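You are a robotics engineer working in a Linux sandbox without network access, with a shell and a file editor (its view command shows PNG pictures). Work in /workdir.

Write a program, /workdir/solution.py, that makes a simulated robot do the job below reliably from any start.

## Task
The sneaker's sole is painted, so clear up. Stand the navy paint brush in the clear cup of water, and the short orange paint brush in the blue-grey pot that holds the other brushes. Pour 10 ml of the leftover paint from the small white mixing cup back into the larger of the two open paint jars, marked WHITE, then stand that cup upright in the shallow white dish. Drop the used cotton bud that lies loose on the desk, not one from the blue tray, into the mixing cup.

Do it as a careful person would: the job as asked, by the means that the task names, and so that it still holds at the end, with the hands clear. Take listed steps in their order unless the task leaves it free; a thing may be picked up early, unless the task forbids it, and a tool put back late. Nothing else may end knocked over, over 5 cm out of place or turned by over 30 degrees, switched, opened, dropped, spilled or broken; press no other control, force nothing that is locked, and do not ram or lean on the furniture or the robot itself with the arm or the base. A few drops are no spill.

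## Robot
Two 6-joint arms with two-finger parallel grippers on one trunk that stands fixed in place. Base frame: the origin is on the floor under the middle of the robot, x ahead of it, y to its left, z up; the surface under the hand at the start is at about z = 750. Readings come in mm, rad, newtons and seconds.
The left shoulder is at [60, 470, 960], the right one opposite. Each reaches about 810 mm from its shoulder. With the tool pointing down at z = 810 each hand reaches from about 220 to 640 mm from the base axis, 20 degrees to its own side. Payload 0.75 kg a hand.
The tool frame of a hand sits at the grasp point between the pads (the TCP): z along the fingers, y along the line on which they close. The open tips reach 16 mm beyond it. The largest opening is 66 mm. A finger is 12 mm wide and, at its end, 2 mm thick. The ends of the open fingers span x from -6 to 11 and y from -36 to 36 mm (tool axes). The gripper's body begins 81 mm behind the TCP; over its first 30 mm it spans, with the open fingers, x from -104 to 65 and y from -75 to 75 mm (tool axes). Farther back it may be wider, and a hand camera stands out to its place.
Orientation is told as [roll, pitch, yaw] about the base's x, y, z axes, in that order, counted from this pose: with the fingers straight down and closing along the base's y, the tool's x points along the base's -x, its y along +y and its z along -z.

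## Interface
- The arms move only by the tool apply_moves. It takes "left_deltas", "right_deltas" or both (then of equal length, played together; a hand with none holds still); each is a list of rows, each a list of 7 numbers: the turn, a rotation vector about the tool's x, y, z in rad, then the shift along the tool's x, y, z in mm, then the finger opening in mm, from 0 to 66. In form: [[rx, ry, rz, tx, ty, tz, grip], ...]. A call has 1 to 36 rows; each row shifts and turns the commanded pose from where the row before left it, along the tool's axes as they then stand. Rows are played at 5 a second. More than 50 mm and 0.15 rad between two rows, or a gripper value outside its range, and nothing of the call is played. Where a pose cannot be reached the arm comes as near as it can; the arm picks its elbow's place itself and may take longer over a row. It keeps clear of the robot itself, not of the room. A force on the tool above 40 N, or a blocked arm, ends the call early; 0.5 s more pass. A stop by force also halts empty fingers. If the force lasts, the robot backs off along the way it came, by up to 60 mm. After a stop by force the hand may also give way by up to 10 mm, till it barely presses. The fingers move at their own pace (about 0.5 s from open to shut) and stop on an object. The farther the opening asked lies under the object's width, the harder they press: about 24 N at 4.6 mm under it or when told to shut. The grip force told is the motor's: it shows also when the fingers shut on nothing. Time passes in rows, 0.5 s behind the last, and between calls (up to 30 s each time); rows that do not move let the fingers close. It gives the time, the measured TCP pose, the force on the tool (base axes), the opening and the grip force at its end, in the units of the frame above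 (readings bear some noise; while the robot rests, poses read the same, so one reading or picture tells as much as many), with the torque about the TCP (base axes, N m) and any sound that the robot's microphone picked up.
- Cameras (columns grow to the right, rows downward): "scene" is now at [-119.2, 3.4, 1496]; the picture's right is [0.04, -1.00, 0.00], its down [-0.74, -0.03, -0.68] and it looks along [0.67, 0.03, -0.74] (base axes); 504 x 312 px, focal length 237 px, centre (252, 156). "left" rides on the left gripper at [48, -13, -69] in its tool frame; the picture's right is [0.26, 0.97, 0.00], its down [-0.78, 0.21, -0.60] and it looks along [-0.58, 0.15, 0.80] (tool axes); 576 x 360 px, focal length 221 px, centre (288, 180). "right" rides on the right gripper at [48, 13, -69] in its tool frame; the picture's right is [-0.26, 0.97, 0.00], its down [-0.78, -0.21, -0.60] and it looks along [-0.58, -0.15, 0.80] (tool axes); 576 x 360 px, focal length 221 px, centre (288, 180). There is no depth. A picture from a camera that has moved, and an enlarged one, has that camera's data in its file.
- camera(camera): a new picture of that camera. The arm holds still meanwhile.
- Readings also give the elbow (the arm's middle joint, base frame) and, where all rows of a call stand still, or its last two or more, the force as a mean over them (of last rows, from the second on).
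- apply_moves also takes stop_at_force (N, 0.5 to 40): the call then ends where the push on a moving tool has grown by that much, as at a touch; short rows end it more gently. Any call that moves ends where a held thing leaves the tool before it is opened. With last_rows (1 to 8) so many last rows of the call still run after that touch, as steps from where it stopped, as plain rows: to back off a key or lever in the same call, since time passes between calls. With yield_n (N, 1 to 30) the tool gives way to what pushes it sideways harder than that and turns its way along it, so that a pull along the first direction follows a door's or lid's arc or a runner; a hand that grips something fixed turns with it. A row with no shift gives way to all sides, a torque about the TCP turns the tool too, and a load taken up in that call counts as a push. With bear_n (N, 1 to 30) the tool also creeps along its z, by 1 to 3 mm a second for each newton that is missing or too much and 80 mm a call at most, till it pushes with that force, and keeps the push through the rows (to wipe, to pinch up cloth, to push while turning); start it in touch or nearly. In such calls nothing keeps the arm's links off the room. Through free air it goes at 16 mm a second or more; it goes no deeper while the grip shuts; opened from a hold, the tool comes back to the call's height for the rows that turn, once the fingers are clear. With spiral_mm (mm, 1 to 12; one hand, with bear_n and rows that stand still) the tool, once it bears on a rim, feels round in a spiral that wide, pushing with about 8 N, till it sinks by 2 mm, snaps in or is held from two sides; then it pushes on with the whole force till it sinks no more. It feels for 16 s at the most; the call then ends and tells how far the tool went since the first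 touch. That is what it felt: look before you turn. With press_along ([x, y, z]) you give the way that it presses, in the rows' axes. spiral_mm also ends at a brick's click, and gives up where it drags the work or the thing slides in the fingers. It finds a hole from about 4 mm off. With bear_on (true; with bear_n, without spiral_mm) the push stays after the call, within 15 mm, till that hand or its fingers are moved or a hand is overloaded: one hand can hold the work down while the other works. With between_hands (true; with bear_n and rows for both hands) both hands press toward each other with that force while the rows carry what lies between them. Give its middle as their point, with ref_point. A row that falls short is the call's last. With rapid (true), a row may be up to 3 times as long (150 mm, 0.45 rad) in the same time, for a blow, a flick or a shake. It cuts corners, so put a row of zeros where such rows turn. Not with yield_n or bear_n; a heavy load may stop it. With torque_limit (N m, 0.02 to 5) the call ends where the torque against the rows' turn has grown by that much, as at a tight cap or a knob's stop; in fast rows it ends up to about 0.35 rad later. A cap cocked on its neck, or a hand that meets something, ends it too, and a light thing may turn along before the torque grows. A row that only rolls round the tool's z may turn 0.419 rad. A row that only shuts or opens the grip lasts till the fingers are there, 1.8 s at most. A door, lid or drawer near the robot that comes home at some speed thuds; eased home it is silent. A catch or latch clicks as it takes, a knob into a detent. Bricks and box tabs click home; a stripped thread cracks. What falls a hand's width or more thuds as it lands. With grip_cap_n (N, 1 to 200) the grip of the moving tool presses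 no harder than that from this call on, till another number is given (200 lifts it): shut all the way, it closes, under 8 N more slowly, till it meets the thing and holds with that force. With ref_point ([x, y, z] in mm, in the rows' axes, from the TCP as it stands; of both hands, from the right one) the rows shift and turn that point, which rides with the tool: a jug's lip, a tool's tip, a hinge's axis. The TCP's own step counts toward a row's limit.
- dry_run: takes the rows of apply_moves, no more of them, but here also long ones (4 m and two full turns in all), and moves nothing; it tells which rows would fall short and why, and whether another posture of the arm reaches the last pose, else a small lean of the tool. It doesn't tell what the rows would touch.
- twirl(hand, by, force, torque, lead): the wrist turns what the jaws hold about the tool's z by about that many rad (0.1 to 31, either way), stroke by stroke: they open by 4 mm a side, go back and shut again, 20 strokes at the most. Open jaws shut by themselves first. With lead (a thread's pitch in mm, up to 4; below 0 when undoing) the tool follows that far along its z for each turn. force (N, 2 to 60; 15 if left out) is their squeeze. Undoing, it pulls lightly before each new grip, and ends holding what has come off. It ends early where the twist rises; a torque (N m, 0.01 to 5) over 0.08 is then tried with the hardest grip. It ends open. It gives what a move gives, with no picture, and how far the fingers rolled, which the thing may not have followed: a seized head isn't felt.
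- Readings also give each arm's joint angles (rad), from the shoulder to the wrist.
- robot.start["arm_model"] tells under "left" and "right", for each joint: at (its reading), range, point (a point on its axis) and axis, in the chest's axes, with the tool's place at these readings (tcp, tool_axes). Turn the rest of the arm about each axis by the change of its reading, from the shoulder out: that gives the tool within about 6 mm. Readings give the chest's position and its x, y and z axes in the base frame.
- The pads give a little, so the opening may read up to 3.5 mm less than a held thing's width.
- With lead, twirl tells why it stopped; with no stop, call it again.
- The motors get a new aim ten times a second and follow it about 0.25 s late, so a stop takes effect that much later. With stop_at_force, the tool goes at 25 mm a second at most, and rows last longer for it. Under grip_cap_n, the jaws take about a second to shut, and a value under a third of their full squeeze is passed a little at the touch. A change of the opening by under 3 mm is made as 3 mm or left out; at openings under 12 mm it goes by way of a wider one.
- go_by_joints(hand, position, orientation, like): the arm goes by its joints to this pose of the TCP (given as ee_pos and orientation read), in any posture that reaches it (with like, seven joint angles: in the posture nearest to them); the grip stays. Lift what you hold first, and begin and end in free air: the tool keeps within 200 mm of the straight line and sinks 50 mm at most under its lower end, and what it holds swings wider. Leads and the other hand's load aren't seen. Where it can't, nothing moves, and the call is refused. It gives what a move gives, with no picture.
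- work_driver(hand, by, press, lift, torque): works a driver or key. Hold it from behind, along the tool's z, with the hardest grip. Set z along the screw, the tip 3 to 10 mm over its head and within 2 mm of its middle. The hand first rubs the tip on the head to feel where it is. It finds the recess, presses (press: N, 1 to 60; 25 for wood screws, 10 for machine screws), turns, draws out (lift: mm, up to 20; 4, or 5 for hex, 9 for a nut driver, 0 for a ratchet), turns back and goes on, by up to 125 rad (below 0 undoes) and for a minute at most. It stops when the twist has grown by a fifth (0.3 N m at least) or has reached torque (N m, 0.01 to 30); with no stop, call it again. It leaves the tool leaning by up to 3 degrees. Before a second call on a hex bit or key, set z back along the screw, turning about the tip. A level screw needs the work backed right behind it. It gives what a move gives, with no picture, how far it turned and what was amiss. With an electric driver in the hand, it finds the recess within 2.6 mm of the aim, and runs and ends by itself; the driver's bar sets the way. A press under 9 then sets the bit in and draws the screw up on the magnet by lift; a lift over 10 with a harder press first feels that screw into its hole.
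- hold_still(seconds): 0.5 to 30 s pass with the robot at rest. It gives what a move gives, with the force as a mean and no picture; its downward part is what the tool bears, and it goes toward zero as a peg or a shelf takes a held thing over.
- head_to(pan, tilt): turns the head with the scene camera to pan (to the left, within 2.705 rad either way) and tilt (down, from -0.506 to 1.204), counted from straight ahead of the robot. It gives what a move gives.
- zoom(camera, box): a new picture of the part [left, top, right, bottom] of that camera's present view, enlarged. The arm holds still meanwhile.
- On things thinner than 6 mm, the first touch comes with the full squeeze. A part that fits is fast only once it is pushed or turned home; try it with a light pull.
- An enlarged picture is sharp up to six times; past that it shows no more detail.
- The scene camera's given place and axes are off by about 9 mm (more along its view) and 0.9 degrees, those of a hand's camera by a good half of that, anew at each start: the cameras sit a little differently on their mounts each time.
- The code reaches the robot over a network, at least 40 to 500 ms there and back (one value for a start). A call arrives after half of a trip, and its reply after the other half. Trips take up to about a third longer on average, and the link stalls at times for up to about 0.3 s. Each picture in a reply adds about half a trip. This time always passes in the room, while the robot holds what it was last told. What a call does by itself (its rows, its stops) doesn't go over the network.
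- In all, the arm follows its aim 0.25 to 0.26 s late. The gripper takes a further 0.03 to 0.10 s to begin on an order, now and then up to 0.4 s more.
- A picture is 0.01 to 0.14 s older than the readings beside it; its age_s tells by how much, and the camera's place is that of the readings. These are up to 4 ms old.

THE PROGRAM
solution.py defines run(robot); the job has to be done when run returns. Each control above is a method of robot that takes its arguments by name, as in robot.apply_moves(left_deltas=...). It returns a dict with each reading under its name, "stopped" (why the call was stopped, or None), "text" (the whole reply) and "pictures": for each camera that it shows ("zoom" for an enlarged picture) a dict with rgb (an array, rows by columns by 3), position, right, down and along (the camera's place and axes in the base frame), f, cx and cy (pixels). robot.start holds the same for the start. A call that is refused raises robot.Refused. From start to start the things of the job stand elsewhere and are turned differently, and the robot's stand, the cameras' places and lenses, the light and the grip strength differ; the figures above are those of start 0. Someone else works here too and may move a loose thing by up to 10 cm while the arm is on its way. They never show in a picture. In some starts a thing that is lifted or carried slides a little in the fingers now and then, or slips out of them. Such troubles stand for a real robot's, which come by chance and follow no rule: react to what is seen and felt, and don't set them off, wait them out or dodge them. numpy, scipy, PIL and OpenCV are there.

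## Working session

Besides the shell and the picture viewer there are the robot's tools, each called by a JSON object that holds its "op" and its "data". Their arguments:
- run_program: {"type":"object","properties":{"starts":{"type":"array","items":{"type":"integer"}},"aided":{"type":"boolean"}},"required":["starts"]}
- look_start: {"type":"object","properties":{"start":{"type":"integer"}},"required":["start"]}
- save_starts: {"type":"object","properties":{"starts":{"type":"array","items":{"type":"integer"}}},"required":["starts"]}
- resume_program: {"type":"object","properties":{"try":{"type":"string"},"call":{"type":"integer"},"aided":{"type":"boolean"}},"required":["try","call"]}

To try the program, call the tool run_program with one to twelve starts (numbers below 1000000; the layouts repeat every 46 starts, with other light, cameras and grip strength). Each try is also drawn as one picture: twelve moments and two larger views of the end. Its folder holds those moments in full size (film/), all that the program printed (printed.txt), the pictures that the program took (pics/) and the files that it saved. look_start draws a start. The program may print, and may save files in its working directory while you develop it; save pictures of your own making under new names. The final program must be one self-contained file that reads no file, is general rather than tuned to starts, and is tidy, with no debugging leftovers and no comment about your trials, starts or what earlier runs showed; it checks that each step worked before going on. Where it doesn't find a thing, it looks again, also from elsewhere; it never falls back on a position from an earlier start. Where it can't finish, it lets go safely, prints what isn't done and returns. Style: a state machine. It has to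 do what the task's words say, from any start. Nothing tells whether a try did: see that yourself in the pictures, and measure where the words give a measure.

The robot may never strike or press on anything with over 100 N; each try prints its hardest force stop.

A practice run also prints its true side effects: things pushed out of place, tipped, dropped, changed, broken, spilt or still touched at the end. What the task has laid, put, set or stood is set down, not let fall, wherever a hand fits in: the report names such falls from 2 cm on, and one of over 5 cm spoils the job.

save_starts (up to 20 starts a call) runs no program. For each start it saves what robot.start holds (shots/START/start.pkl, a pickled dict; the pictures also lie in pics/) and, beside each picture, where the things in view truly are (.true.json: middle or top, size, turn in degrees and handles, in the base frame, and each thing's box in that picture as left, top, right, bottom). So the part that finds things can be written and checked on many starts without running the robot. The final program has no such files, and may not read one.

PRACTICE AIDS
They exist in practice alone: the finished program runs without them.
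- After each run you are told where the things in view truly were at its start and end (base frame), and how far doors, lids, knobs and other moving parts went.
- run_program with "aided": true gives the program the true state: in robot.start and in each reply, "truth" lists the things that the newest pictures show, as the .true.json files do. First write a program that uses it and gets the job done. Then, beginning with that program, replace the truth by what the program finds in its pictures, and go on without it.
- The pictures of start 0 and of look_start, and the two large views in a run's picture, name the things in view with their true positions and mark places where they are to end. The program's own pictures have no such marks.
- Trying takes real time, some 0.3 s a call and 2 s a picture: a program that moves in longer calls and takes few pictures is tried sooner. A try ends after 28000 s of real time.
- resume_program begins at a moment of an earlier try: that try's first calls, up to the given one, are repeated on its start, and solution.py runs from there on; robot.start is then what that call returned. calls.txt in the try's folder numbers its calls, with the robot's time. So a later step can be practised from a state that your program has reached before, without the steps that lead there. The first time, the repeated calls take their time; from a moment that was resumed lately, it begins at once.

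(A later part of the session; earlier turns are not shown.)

```bash
cd /workdir && ls && wc src/*.py && cat src/a_geom.py src/b_arm.py
```

```text
dev
mk
old
pics
py
runs
shots
solution.py
src
start0
tmp
   156    733   5369 src/a_geom.py
   118    625   5663 src/b_arm.py
   420   2832  21160 src/c_vision.py
   205   1279  10951 src/d_survey.py
   375   2334  19735 src/e_rig.py
   199   1551  11515 src/f_plan.py
   101    890   6838 src/g_gauge.py
   524   2435  23466 src/h_job.py
  2098  12679 104697 total
"""Clears up the painting desk: brushes away, 10 ml of paint back, cup into the dish, bud into the cup.

The arms' readings are some degrees off, so every picture also refines a model of the arms and
cameras (Survey), and every move is planned in that model.  Lengths are in mm, angles in rad.
"""
import copy
import heapq
import itertools
from dataclasses import dataclass
from functools import partial

import cv2
import numpy as np
from scipy.ndimage import binary_dilation, gaussian_filter1d, label, map_coordinates
from scipy.optimize import brentq, minimize
from scipy.spatial.transform import Rotation

DEG = np.pi / 180
DESK = 750.0
AHEAD, UP = np.array([1.0, 0.0, 0.0]), np.array([0.0, 0.0, 1.0])
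COMPASS = np.arange(0, 360, 15) * DEG
SIDE = {"left": 1.0, "right": -1.0}


class Trouble(Exception):
    """A step did not work out."""


# ---------------------------------------------------------------------------- geometry

def unit(v):
    return v / np.linalg.norm(v, axis=-1, keepdims=True)


def heading(angle):
    """Level unit vector(s) at this angle from the base's x."""
    return np.stack([np.cos(angle), np.sin(angle), np.zeros_like(angle, float)], -1)


def bearing(vector):
    return np.arctan2(vector[..., 1], vector[..., 0])


def rot(vector):
    return Rotation.from_rotvec(vector).as_matrix()


def rotvec(matrix):
    return Rotation.from_matrix(matrix).as_rotvec()


def rot_z(angle):
    axes = np.zeros(np.shape(angle) + (3, 3))
    axes[..., 0, 0] = axes[..., 1, 1] = np.cos(angle)
    axes[..., 1, 0], axes[..., 0, 1], axes[..., 2, 2] = np.sin(angle), -np.sin(angle), 1
    return axes


def rot_y(angle):
    axes = np.zeros(np.shape(angle) + (3, 3))
    axes[..., 0, 0] = axes[..., 2, 2] = np.cos(angle)
    axes[..., 0, 2], axes[..., 2, 0], axes[..., 1, 1] = np.sin(angle), -np.sin(angle), 1
    return axes


def frame(axes, origin, own=(0, 0, 0)):
    """The pose(s) with these axes whose point `own` lies at `origin`."""
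    origin = origin - (axes @ np.asarray(own, float)[..., None])[..., 0]
    pose = np.zeros(origin.shape[:-1] + (4, 4))
    pose[..., :3, :3], pose[..., :3, 3], pose[..., 3, 3] = axes, origin, 1
    return pose


def place(pose, points):
    return np.asarray(points, float) @ pose[:3, :3].T + pose[:3, 3]


def shifted(pose, shift):
    return frame(pose[..., :3, :3], pose[..., :3, 3] + shift)


def combinations(*values):
    """One flat array for each list of values, which together hold every combination."""
    return [column.ravel() for column in np.meshgrid(*values, indexing="ij")]


def turned(pose, turn, pivot):
    return frame(rot(turn), pivot, pivot) @ pose


def gap(a, b):
    """Distance and angle between two poses."""
    return np.linalg.norm(a[:3, 3] - b[:3, 3]), np.linalg.norm(rotvec(a[:3, :3].T @ b[:3, :3]))


def between(a, b, shares):
    turn = rotvec(b[:3, :3] @ a[:3, :3].T)
    return [frame(rot(s * turn) @ a[:3, :3], a[:3, 3] + s * (b[:3, 3] - a[:3, 3])) for s in shares]


def tool_axes(yaw, tilt=0.0):
    """Fingers down, the camera on the side opposite to `yaw`; `tilt` lowers the camera's side."""
    return rot_z(yaw) @ rot_y(np.pi - tilt)


# ---------------------------------------------------------------------------- kinematics

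UPPER_ARM = np.array([59.6, 0.0, 300.0])
FOREARM, WRIST_TO_TCP = 300.0, 199.8
JOINT_LOW = np.array([-2.0, -1.6, 0.5, -2.0, 0.3, -2.85])
JOINT_HIGH = np.array([2.0, 1.2, 2.85, 2.0, 2.05, 2.85])


def shoulder(hand):
    return np.array([60.0, 470.0 * SIDE[hand], 960.0])


def chain(hand, q):
    """The tool's pose, each joint's axis and a point on that axis."""
    sign = -SIDE[hand]
    base = rot_z(sign * q[0])
    upper = base @ rot_y(q[1])
    fore = upper @ rot_y(q[2])
    rolled = fore @ rot_z(sign * q[3])
    bent = rolled @ rot_y(q[4])
    elbow = shoulder(hand) + upper @ UPPER_ARM
    wrist = elbow + FOREARM * fore[:, 2]
    axes = np.array([sign * UP, base[:, 1], base[:, 1], sign * fore[:, 2], rolled[:, 1], sign * bent[:, 2]])
    points = np.array([shoulder(hand), shoulder(hand), elbow, wrist, wrist, wrist])
    return frame(bent @ rot_z(sign * q[5]), wrist + WRIST_TO_TCP * bent[:, 2]), axes, points


def forward(hand, q):
    return chain(hand, q)[0]


def inverse(hand, pose):
    """Joint angles for the pose(s), elbow up; for one that is too far, the arm stretched toward it."""
    sign = -SIDE[hand]
    wrist = pose[..., :3, 3] - WRIST_TO_TCP * pose[..., :3, 2] - shoulder(hand)
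    span, upper = np.linalg.norm(wrist, axis=-1), np.linalg.norm(UPPER_ARM)
    swing = bearing(wrist)
    slope = np.arccos(wrist[..., 2] / span)
    at_shoulder = np.arccos(np.clip((upper ** 2 + span ** 2 - FOREARM ** 2) / (2 * upper * span), -1, 1))
    at_wrist = np.arccos(np.clip((FOREARM ** 2 + span ** 2 - upper ** 2) / (2 * FOREARM * span), -1, 1))
    lift = slope - at_shoulder - np.arctan2(UPPER_ARM[0], UPPER_ARM[2])
    rest = rot_y(-slope - at_wrist) @ rot_z(-swing) @ pose[..., :3, :3]
    return np.stack([sign * swing, lift, slope + at_wrist - lift, sign * np.arctan2(rest[..., 1, 2], rest[..., 0, 2]),
                     np.arccos(np.clip(rest[..., 2, 2], -1, 1)), sign * np.arctan2(rest[..., 2, 1], -rest[..., 2, 0])], -1)


def joint_room(q):
    """How far the joints are from the ends of the range in use; below zero outside it."""
    return np.minimum(q - JOINT_LOW, JOINT_HIGH - q).min(-1)


# ---------------------------------------------------------------------------- motion

OPEN = 66.0
FRICTION_LAG = DEG * np.array([[-0.25, -0.65, -0.45, -0.2, -0.2, -0.2],   # reading minus command, rising
                               [0.25, 1.5, 0.5, 0.2, 0.2, 0.2]])          # the same, falling
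LEARNING = np.array([0.3, 0.8, 0.5, 0.3, 0.3, 0.3])                       # share of a new lag that is taken over


class Arm:
    """Drives one arm to wanted joint readings, leading each joint by what its friction takes."""

    def __init__(self, robot, hand):
        self.robot, self.hand = robot, hand
        self.grip = OPEN
        self.lag = FRICTION_LAG.copy()
        self.falling = np.zeros(6, int)
        self.take(robot.start)
        self.aim = self.pose

    def take(self, reply):
        hand = self.hand
        axes = Rotation.from_euler("xyz", reply[hand + "_orientation"]).as_matrix() @ rot_y(np.pi)
        self.pose = frame(axes, reply[hand + "_ee_pos"])
        self.q = inverse(hand, self.pose)
        self.force = np.array(reply[hand + "_contact_force"])
        self.width = reply[hand + "_grip_width"]
        self.clock = reply["clock"]

    def rest(self, seconds=0.5):
        self.take(self.robot.hold_still(seconds=seconds))

    def go_afresh(self, pose):
        """Goes to a pose that is given outright, after which the commanded pose is known exactly."""
        angles = Rotation.from_matrix(pose[:3, :3] @ rot_y(np.pi)).as_euler("xyz")
        self.take(self.robot.go_by_joints(hand=self.hand, position=pose[:3, 3].tolist(), orientation=angles.tolist(),
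                                          like=np.insert(inverse(self.hand, pose), 2, 0).tolist()))
        self.aim = pose

    def send(self, rows, **options):
        reply = self.robot.apply_moves(**{self.hand + "_deltas": rows}, **options)
        self.take(reply)
        if reply["stopped"]:
            self.aim = self.pose
            raise Trouble(f"the {self.hand} arm was stopped: {reply['stopped']}")
        if "out of reach" in reply["text"]:
            self.go_afresh(self.pose)
            raise Trouble(f"the {self.hand} arm fell short of a pose")

    def play(self, aims, **options):
        """Sends the commanded poses as rows."""
        rows = []
        for aim in aims:
            distance, angle = gap(self.aim, aim)
            count = int(max(distance / 48, angle / 0.145)) + 1
            for pose in between(self.aim, aim, np.arange(1, count + 1) / count):
                step = np.linalg.inv(self.aim) @ pose
                rows.append([*map(float, rotvec(step[:3, :3])), *map(float, step[:3, 3]), float(self.grip)])
                self.aim = pose
        for first in range(0, len(rows), 36):
            self.send(rows[first:first + 36], **options)

    def follow(self, path, slack=0.25 * DEG):
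        """Moves through the joint readings in `path`, a row for each; no joint turns back for less than `slack`."""
        command, expected = inverse(self.hand, self.aim), self.q.copy()
        lag, joints, driven, aims = self.lag.copy(), np.arange(6), np.zeros(6, bool), []
        short = np.abs(np.array(path) - self.q).max(0) < 3 * DEG
        lag[self.falling[short], joints[short]] = self.trailing()[short]
        for q in path:
            falling = q < expected
            moves = np.abs(q - expected) > np.where(falling == self.falling, 0.1 * DEG, slack)
            self.falling[moves], expected[moves] = falling[moves], q[moves]
            command[moves] = (q - lag[self.falling, joints])[moves]
            driven |= moves
            aims.append(forward(self.hand, command))
        self.play(aims)
        self.lag[self.falling, joints] += driven * LEARNING * (self.trailing() - self.lag[self.falling, joints])

    def trailing(self):
        """Each joint's reading less its command, as far as friction and weight can account for it."""
        usual = FRICTION_LAG[self.falling, range(6)]
        return np.clip(self.q - inverse(self.hand, self.aim), usual - 1.5 * DEG, usual + 1.5 * DEG)

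    def settle(self, q, within):
        for _ in range(3):
            distance, angle = gap(self.pose, forward(self.hand, q))
            if distance < within and angle < within * 0.5 * DEG:
                return
            self.follow([q])

    def set_grip(self, opening, **options):
        self.grip = opening
        self.play([self.aim] * 3, **options)

    def touch_down(self):
        """Sinks in small steps till the desk holds the hand up, then takes the pressure off without lifting."""
        friction, pressed = max(self.force[2], 4), 0.0
        for _ in range(14):
            height = self.pose[2, 3]
            self.play([shifted(self.aim, -2 * UP)])
            sunk = height - self.pose[2, 3]
            pressed = max(pressed + 2 - sunk, 0)
            if sunk < 0.5 and (self.force[2] > friction + 4.5 or pressed > 6.5):
                return self.play([shifted(self.aim, pressed * UP)])
        raise Trouble(f"the {self.hand} hand does not meet the desk")


def paced(hand, path, step):
    """Resamples a joint path into rows of at most `step` mm that start and end gently."""
    path = np.array(path)
    poses = [forward(hand, q) for q in path]
    lengths = [max(d, 300 * a, 1e-6) for d, a in itertools.starmap(gap, itertools.pairwise(poses))]
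    reach = np.r_[0, np.cumsum(lengths)]
    count = int(reach[-1] / step) + (3 if reach[-1] > step / 2 else 1)
    speed = np.minimum(1, np.minimum(np.arange(1, count + 1), np.arange(count, 0, -1)) / 2.5)
    stops = np.cumsum(speed) / speed.sum() * reach[-1]
    return np.stack([np.interp(stops, reach, joint) for joint in path.T], 1)
```

```bash
cd /workdir && cat src/c_vision.py
```

```text
# ---------------------------------------------------------------------------- the things

@dataclass(frozen=True)
class Round:
    """A thing that is known by a level circle: a bright rim `band` wide, or a dark disc if that is 0."""
    name: str
    radius: float
    level: float
    band: float
    colour: str
    girth: float
    height: float
    bore: tuple = ()   # heights and inner radii, from the floor to the rim

    def inner_radius(self, height):
        return np.interp(height, *zip(*self.bore))

    def volume(self, low, high):
        """The ml that fit in between two heights."""
        return np.pi * (self.inner_radius(np.linspace(low, high, 20)) ** 2).mean() * (high - low) / 1000

    def outline(self):
        """Points on the circle, the direction across it and the width of the band there."""
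        across = heading(np.arange(32) * np.pi / 16)
        return self.radius * across + self.level * UP, across, np.full(32, self.band)


@dataclass(frozen=True)
class Stick:
    """A long thing lying along its own x, known by its shaft from `tail` to `neck`."""
    name: str
    length: float
    tail: float
    neck: float
    thick: float
    colour: str

    @property
    def level(self):
        return self.thick / 2

    def axis(self, along):
        return np.multiply.outer(along, AHEAD) + self.level * UP

    def widths(self, along):
        if self.colour == "white":
            return np.where(np.abs(along) > 25, self.thick, 2.6)
        share = (along - self.tail) / (self.neck - self.tail)
        return np.interp(share, [0, 0.4, 0.75, 1], [3.6, 6.0, self.thick, 6.0])

    def outline(self):
        """Points along the shaft, and four at each end, where the band's width is 0."""
        along = np.linspace(self.tail + 5, self.neck - 5, 24)
        points = np.outer(np.r_[along, [self.tail] * 4, [self.neck] * 4], [1, 0, 0]) + UP * (self.level - 0.5)
        across = np.array([[0.0, 1, 0]] * 24 + [[-1, 0, 0]] * 4 + [[1, 0, 0]] * 4)
        return points, across, np.r_[self.widths(along), np.zeros(8)]


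CUP = Round("mixing cup", 26.3, 45.3, 1.4, "white", 27, 45.3, ((2, 19.6), (21.3, 21.7), (45.3, 25.7)))
JAR = Round("white paint jar", 18.75, 42.3, 1.8, "white", 21, 42.3, ((29, 19.9), (32.3, 18.3), (42.3, 18.1)))
DISH = Round("white dish", 34.8, 29, 2.2, "white", 36, 29, ((7.5, 20), (29, 33.7)))
CUP_IN_DISH = Round("cup in the dish", 26.3, 52.8, 1.4, "white", 36, 52.8, ((9.5, 19.6), (28.8, 21.7), (52.8, 25.7)))
GLASS = Round("cup of water", 30.2, 59, 0, "water", 34, 85, ((5, 26), (85, 32.3)))
POT = Round("brush pot", 33.5, 100, 0, "slate", 38, 100, ((5, 31), (100, 33.5)))
CAPS = [Round(colour + " jar", 21.0, 44.2, 0, colour, 22, 45) for colour in ("yellow", "red", "green")]
NAVY = Stick("navy brush", 200, -100, 57.5, 7, "navy")
ORANGE = Stick("orange brush", 150, -75, 32.5, 7, "orange")
OTHER_BRUSH = Stick("brush in the pot", 190, -95, 45, 7, "warm")
BUD = Stick("cotton bud", 72, -35.5, 35.5, 5, "white")

HAS_COLOUR = {  # tests on the logarithm of red, green and blue against the desk's
    "white": lambda r, g, b: (g > -0.6) & (abs(r - g) < 0.07) & (abs(b - g) < 0.14),
    "water": lambda r, g, b: (-1.0 < g) & (g < -0.15) & (0.04 < g - r) & (g - r < 0.4) & (abs(b - g) < 0.12),
    "slate": lambda r, g, b: (g < -0.9) & (-0.1 < b - r) & (b - r < 0.7),
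    "yellow": lambda r, g, b: (g > -0.6) & (g - b > 0.6),
    "red": lambda r, g, b: (r - g > 0.6) & (abs(g - b) < 0.4),
    "green": lambda r, g, b: (g - r > 0.35) & (g > b),
    "navy": lambda r, g, b: (g < -0.15) & (b > g),
    "orange": lambda r, g, b: (r - b > 0.8) & (r - g > 0.27 * (r - b)) & (r - g < 0.6 * (r - b)),
    "warm": lambda r, g, b: r - b > 0.4,
}
CHANNEL = {  # weights of those logarithms under which a shaft or rim stands out, or a disc is dark
    "white": (0.33, 0.34, 0.33), "water": (0.6, 0.4, 0), "slate": (0.2, 0.4, 0.4), "yellow": (0, 0, 1),
    "red": (0, 0.5, 0.5), "green": (1, 0, 0), "navy": (-0.5, -0.5, 0), "orange": (0.5, 0, -1),
    "warm": (1, 0, -1),
}
CONTRAST = {"white": 0.035, "water": 0.05}  # what counts as a clear edge; for the others 0.15


# ---------------------------------------------------------------------------- pictures

class View:
    """A picture with its camera's pose (right, down, along) and a mask of what is not hidden."""

    def __init__(self, picture):
        self.rgb = np.asarray(picture["rgb"])
        self.f, self.centre = picture["f"], np.array([picture["cx"], picture["cy"]], float)
        self.pose = frame(np.column_stack([picture[k] for k in ("right", "down", "along")]), picture["position"])
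        self.log = np.log(self.rgb.astype(np.float32) + 10)
        self.clear = np.ones(self.rgb.shape[:2], np.uint8)

    def posed(self, pose):
        """The same picture with the camera's pose given in another frame."""
        other = copy.copy(self)
        other.pose = pose
        return other

    def project(self, points):
        """Pixel and depth of points in the base frame."""
        local = (np.asarray(points, float) - self.pose[:3, 3]) @ self.pose[:3, :3]
        depth = np.maximum(local[..., 2], 1.0)
        return self.centre + self.f * local[..., :2] / depth[..., None], depth

    def rays(self, pixels):
        flat = (np.asarray(pixels, float) - self.centre) / self.f
        return np.concatenate([flat, np.ones_like(flat[..., :1])], -1) @ self.pose[:3, :3].T

    def hide(self, points, margin):
        """Masks the convex body with these corners."""
        pixels, depth = self.project(points)
        hull = cv2.convexHull(np.clip(pixels[depth > 1], -2e4, 2e4).astype(np.int32))
        if hull is not None:
            cv2.fillConvexPoly(self.clear, hull, 0)
            cv2.polylines(self.clear, [hull], True, 0, int(2 * margin * self.f / depth.max()) + 1)

    def sees(self, points):
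        pixels, depth = self.project(points)
        return (sample(self.clear, pixels, order=0, mode="constant") > 0) & (depth > 1)

    def channel(self, colour):
        return self.log @ np.float32(CHANNEL[colour])

    def flatten(self, image, grid):
        """The picture as it lies on a grid's plane, and where it is known."""
        to_camera = np.linalg.inv(self.pose) @ grid.to_base
        lens = np.array([[self.f, 0, self.centre[0] - 0.5], [0, self.f, self.centre[1] - 0.5], [0, 0, 1]])
        warp, flags = lens @ to_camera[:3], cv2.INTER_LINEAR | cv2.WARP_INVERSE_MAP
        flat = cv2.warpPerspective(image, warp, grid.size, flags=flags, borderMode=cv2.BORDER_REPLICATE)
        known = cv2.warpPerspective(self.clear, warp, grid.size, flags=cv2.WARP_INVERSE_MAP) > 0
        columns, rows = np.arange(grid.size[0]), np.arange(grid.size[1])[:, None]
        return flat, known & (warp[2, 0] * columns + warp[2, 1] * rows + warp[2, 2] > 1)

    def desk_colour(self, area):
        flat, known = self.flatten(self.log, Grid(area.middle, DESK, area.half, 4))
        colours = flat[known] if known.sum() > 20 else self.log.reshape(-1, 3)
        order = np.argsort(colours.min(1))
        return np.median(colours[order[len(order) // 2:len(order) * 5 // 6]], 0)


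class Grid:
    """Pixels `step` mm apart on a level plane; the columns run along `yaw`."""

    def __init__(self, middle, z, half, step, yaw=0.0):
        self.size = tuple(2 * int(h / step) + 1 for h in half)
        axes = rot_z(yaw)[:, :2] * step
        corner = np.r_[middle[:2], z] - axes @ (np.array(self.size) // 2)
        self.to_base = np.vstack([np.column_stack([axes, corner]), [0, 0, 1]])

    def point(self, row, column):
        return (np.stack([column, row, np.ones_like(row)], -1) @ self.to_base.T)[..., :3]


@dataclass
class Area:
    middle: np.ndarray
    half: tuple

    def corners(self, height):
        ways = np.column_stack(combinations((1, -1), (1, -1), (0, 1)))
        return np.r_[self.middle[:2], DESK] + ways * [*self.half, height]

    def holds(self, points):
        return (np.abs(points[..., :2] - self.middle[:2]) <= self.half).all(-1)


WORK_AREA = Area(np.array([430.0, -20.0]), (235, 540))


def sample(image, pixels, order=1, mode="nearest"):
    return map_coordinates(image, [pixels[..., 1] - 0.5, pixels[..., 0] - 0.5], order=order, mode=mode)


def edge_field(image, contrast):
    """Edges as complex numbers: twice the gradient's angle, and a length that levels off at 1."""
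    smooth = cv2.GaussianBlur(image, (0, 0), 0.7)
    slope = np.atleast_3d(cv2.Sobel(smooth, cv2.CV_32F, 1, 0) + 1j * cv2.Sobel(smooth, cv2.CV_32F, 0, 1)) / 8
    return (slope ** 2).mean(2) / ((np.abs(slope) ** 2).mean(2) + (contrast / 2) ** 2)


def blurred(field, blur):
    return cv2.GaussianBlur(field.real, (0, 0), blur) + 1j * cv2.GaussianBlur(field.imag, (0, 0), blur)


def edge_votes(field, pixels, ahead):
    """How well the edges at these pixels run toward the pixels `ahead`, from -1 to 1."""
    way = (ahead - pixels) @ [1, 1j] + 1e-9
    return -(sample(field, pixels, mode="constant") * np.conj(way) / way).real


CLIMB_STEPS = np.array([np.zeros(6)] + [sign * row for sign in (1, -1) for row in [
    *np.eye(6), *(np.eye(6)[i] + way * np.eye(6)[j] for i in range(3) for j in range(3, 6) for way in (1, -1))]])


def best_climb(score, trials, fields, strides, apart):
    """The best score and change (turn, shift) that is reached uphill from the best few trials, field by field."""
    scores = np.concatenate([score(part, fields[0]) for part in np.array_split(trials, len(trials) // 500 + 1)])
    starts, results = [], []
    for trial in trials[np.argsort(-scores)[:200]]:
        if len(starts) < 6 and all(np.abs(trial - other).max() > apart for other in starts):
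            starts.append(trial)
    for change in starts:
        for field, stride in zip(fields, strides):
            for _ in range(15):
                values = score(change + stride * CLIMB_STEPS, field)
                change = change + stride * CLIMB_STEPS[values.argmax()]
                if values.argmax() == 0:
                    break
        results.append((values.max(), change))
    return max(results, key=lambda result: result[0])


def peaks(score, count, spacing):
    """Row and column of the best local maxima."""
    rows, columns = np.nonzero(score >= np.maximum(cv2.dilate(score, np.ones((spacing, spacing))), 1e-3))
    best = np.argsort(-score[rows, columns])[:count]
    return list(zip(rows[best], columns[best]))


def lying_at(state):
    """The frame(s) of a thing that is at x, y and turned by yaw."""
    return frame(rot_z(state[..., 2]), state * [1, 1, 0] + DESK * UP)


@dataclass
class Trace:
    """Where a picture shows a thing's outline: for each point found, a line through the picture."""
    points: np.ndarray    # in the thing's own frame
    normals: np.ndarray   # across the outline in the picture
    offsets: np.ndarray   # of that line from the picture's centre, in focal lengths
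    sigmas: np.ndarray
    shown: float          # share of the outline that is in view
    quality: float        # how clearly that share shows, 0 to 1
    shift: float          # mm between the outline and where it was expected

    @property
    def clear(self):
        return self.quality > 0.7 and self.shown > 0.3

    @property
    def missing(self):
        return self.quality < 0.7 and self.shown > 0.3


def trace(view, thing, pose, reach):
    """Follows a thing's outline in the picture, up to `reach` mm from where `pose` puts it."""
    own, across, widths = thing.outline()
    shown = view.sees(place(pose, own))
    if isinstance(thing, Round) and thing in CAPS:   # only against the desk is a cap's edge clear
        shown &= (across @ pose[:3, :3].T) @ unit(pose[:3, 3] + thing.level * UP - view.pose[:3, 3]) > -0.05
    if shown.sum() < 8:
        return Trace(own[:0], np.zeros((0, 2)), np.zeros(0), np.zeros(0), shown.mean(), 0.0, 0.0)
    own, across, widths = own[shown], across[shown], widths[shown]
    points = place(pose, own)
    pixels, depth = view.project(points)
    scale = view.f / depth
    tangents = unit(view.project(place(pose, own + 0.2 * np.cross(UP, across)))[0] - pixels)
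    outward = view.project(place(pose, own + across))[0] - pixels
    normals = tangents[:, ::-1] * [1, -1]
    normals *= np.sign((normals * outward).sum(1))[:, None]
    is_stick = isinstance(thing, Stick)
    half = np.maximum(0.9, widths / 2 * (scale if is_stick else (normals * outward).sum(1)))
    pitch = max(0.5, np.median(scale) * np.clip(reach / 25, 1 / 6, 1 / 3))
    farthest = int(reach * np.median(scale) / pitch)
    steps = np.arange(-farthest - farthest // 3 - 5, farthest + farthest // 3 + 6) * pitch
    spread = np.where(widths > 0, 1.0, 0.3 if is_stick else 1.0) * np.maximum(scale, 1)
    image = view.channel(thing.colour)

    def slopes(aside):
        spots = pixels[:, None] + (steps + aside[:, None])[..., None] * normals[:, None]
        profile = np.mean([sample(image, spots + (k * spread[:, None] * tangents)[:, None])
                           for k in (-1.4, -0.7, 0, 0.7, 1.4)], 0)
        return 3 * gaussian_filter1d(profile, 1.5, order=1, mode="nearest")

    rising, falling = slopes(-half * (widths > 0)), -slopes(half * (widths > 0))
    band = rising + falling
    if not is_stick:   # a rim that is wide enough to show both edges may be darker than what lies beside it
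        band = np.where(half[:, None] > 1.2, np.maximum(rising, -0.6 * rising) + np.maximum(falling, -0.6 * falling), band)
    response = np.where((widths > 0)[:, None], band / 2, falling if is_stick else rising) / CONTRAST.get(thing.colour, 0.15)
    clarity = np.tanh(cv2.dilate(response, np.ones((1, 3))).clip(0))
    bulge = own[:, 0] * (normals @ normals[0]) * (widths > 0) if is_stick else np.ones(len(own))
    whole, third = np.arange(-farthest, farthest + 1), np.arange(-(farthest // 3), farthest // 3 + 1)
    shifts = np.column_stack(combinations(whole, whole, third))   # in the picture, and a turn or a change of size
    lengths = np.linalg.norm(shifts * [1, 1, 3], axis=1)
    shifts, lengths = shifts[lengths <= farthest], lengths[lengths <= farthest]
    bins = np.rint(shifts @ np.vstack([normals.T, bulge / (np.abs(bulge).max() + 1e-9)])).astype(int) + len(steps) // 2
    rows = np.arange(len(own))
    best = ((clarity + 0.3 * np.tanh(response / 2))[rows, bins].mean(1) - 1e-3 * lengths).argmax()
    window = bins[best][:, None] + np.arange(-3, 4)
    top = window[rows, response[rows[:, None], window].argmax(1)]
    before, peak, after = (response[rows, top + k] for k in (-1, 0, 1))
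    good = (peak > 0.4) & (peak >= before) & (peak >= after)
    moved = steps[top] + pitch * (before - after) / np.minimum(2 * (before - 2 * peak + after), -1e-9)
    offsets = (((pixels - view.centre) * normals).sum(1) + moved) / view.f
    sigmas = np.hypot(0.5 / view.f, 0.4 / depth) * np.where(is_stick & (widths == 0), 2.5, 1)
    return Trace(own[good], normals[good], offsets[good], sigmas[good], shown.mean(),
                 clarity[rows, bins[best]].mean(), lengths[best] * pitch / np.median(scale))


def find_round(view, thing, area):
    """Places that show this round thing's circle and colour."""
    grid = Grid(area.middle, DESK + thing.level, np.add(area.half, thing.radius), 1.0)
    flat, known = view.flatten(view.log, grid)
    field = edge_field(flat @ np.float32(CHANNEL[thing.colour]), CONTRAST.get(thing.colour, 0.15)) * known
    span = np.arange(-int(thing.radius) - 3, int(thing.radius) + 4)
    spots = span + 1j * span[:, None]
    ring = np.exp(-0.5 * (np.abs(spots) - thing.radius) ** 2)
    ring = ring / ring.sum() * np.exp(2j * np.angle(spots))
    score = sum(cv2.filter2D(np.float32(part(field)), -1, np.float32(part(ring)), borderType=cv2.BORDER_CONSTANT)
                for part in (np.real, np.imag))
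    desk, inside = view.desk_colour(area), spots[np.abs(spots) < 0.8 * thing.radius]
    found = []
    for row, column in peaks(score, 25, 9):
        middle = grid.point(row, column)
        if area.holds(middle):
            rows = np.clip(row + inside.imag.astype(int), 0, flat.shape[0] - 1)
            columns = np.clip(column + inside.real.astype(int), 0, flat.shape[1] - 1)
            disc = flat[rows, columns][known[rows, columns]]
            if len(disc) > len(inside) / 2 and HAS_COLOUR[thing.colour](*(np.median(disc, 0) - desk)):
                found.append((score[row, column], np.r_[middle[:2], 0.0]))
    if thing is JAR:   # its lid shows the same ring, but no wall under it
        edges = blurred(edge_field(view.log, 0.06), 1)
        for index, (score, state) in enumerate(found):
            around = heading(bearing(view.pose[:2, 3] - state[:2]) + np.linspace(-1.3, 1.3, 16))
            foot = place(lying_at(state), 20.5 * np.stack([around, around + 0.01 * np.cross(UP, around)]))
            found[index] = (score + edge_votes(edges, *view.project(foot)[0]).mean(), state)
    return sorted(found, key=lambda candidate: -candidate[0])


def find_lines(area, level, step, turn, reach, rate):
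    """The best lines in an area, as (score, state); `rate(grid)` scores those along a grid's rows."""
    found = []
    for yaw in np.arange(0, np.pi, turn):
        grid = Grid(area.middle, DESK + level, np.abs(rot_z(yaw)[:2, :2]) @ area.half + reach, step, yaw)
        score = rate(grid)
        found += [(score[peak], np.r_[grid.point(*peak)[:2], yaw]) for peak in peaks(score, 6, 15)]
    apart = []
    for score, state in sorted(found, key=lambda candidate: -candidate[0]):
        if area.holds(state) and all(np.linalg.norm(state[:2] - other[:2]) > 30 for _, other in apart):
            apart.append((score, state))
    return apart


def beside(image, rows, columns=0):
    """The image moved by so many rows and columns, one way and the other."""
    return [np.roll(image, (way * rows, way * columns), (0, 1)) for way in (1, -1)]


def ridges(image, rows, slack=0.0):
    """How much brighter each pixel is than both of those so many rows away."""
    above, below = (image - other for other in beside(image, rows))
    return np.minimum((above + below) / 2, 3 * np.minimum(above, below) + slack)


def find_bud(view, area):
    """Places on the bare desk that show a fine line with a bright bulb at each end."""
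    tint = view.log - view.desk_colour(area)
    image = np.dstack([view.channel("white"), np.float32((np.ptp(tint, axis=2) < 0.25) & (tint.min(2) > -0.8))])

    def rate(grid):
        flat, known = view.flatten(image, grid)
        gray = cv2.GaussianBlur(flat[..., 0], (0, 0), 2.5, sigmaY=0.5)
        bright = cv2.dilate(np.tanh(ridges(gray, 4, 0.03) / 0.1), np.ones((3, 1)))
        fine = cv2.dilate(np.tanh((2 * gray - sum(beside(gray, 2))) / 0.12), np.ones((3, 1)))
        line, bare = cv2.blur(fine, (65, 1)), cv2.blur(flat[..., 1] * known, (81, 13))
        around = np.maximum(*beside(cv2.blur(fine, (15, 1)), 0, 47)) + np.maximum(*beside(line, 10))
        return ((np.minimum(*beside(bright, 0, 29)) + line) / 2 - 0.35 * around) * np.clip(4 * bare - 3, 0, 1)

    return [(score, state) for score, state in find_lines(area, BUD.level, 1.0, 4 * DEG, 55, rate) if score > 0.5]


def find_brush(view, thing, area):
    """Places that show a handle of this brush's colour."""
    image = view.channel(thing.colour)
    if thing is NAVY:   # closes the gloss along the handle
        image = cv2.morphologyEx(image, cv2.MORPH_CLOSE, np.ones((3, 3)))

    def rate(grid):
        flat, known = view.flatten(image, grid)
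        ridge = ridges(cv2.GaussianBlur(flat, (0, 0), 2.5, sigmaY=0.6), 4)
        return cv2.blur(np.clip(ridge / 0.5, -0.3, 1) * known, (int((thing.neck - thing.tail) / 1.5), 1))

    lines = find_lines(area, thing.level, 1.5, 2 * DEG, thing.length / 2, rate)
    return [(score, brush_state(view, image, thing, line)) for score, line in lines[:2]]


def brush_state(view, image, thing, line):
    """Finds from its taper where along this line a brush's handle lies, and which way round."""
    flat, known = view.flatten(image, Grid(line, DESK + thing.level, (170, 8), 0.5, line[2]))
    ground = np.minimum(flat[0], flat[-1])
    depth = np.median((flat - ground).max(0)[260:420])
    widths = 0.5 * np.clip(2 * (flat - ground) / max(depth, 0.1) - 0.5, 0, 1).sum(0)
    usable = known.all(0) & (np.maximum(flat[0], flat[-1]) < np.median(ground) + depth / 2)
    along, best = np.linspace(-170, 170, len(widths)), (np.inf, 0, 0)
    for way, shift in itertools.product((1, -1), np.arange(-80.0, 81)):
        own = way * (along - shift)
        expected = np.where((own > thing.tail) & (own < thing.neck), thing.widths(own), 0)
        errors = np.abs(widths - expected)
        errors = np.where((own > thing.neck) & (own < thing.length / 2), np.abs(widths - 2) / 2, errors)
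        best = min(best, (errors[usable].sum(), way, shift))
    _, way, shift = best
    return np.r_[line[:2] + shift * heading(line[2])[:2], line[2] + (way < 0) * np.pi]


def find(view, thing, area):
    """Places in the area where the picture may show the thing, as (score, state), best first."""
    if thing is BUD:
        return find_bud(view, area)
    return (find_round if isinstance(thing, Round) else find_brush)(view, thing, area)
```

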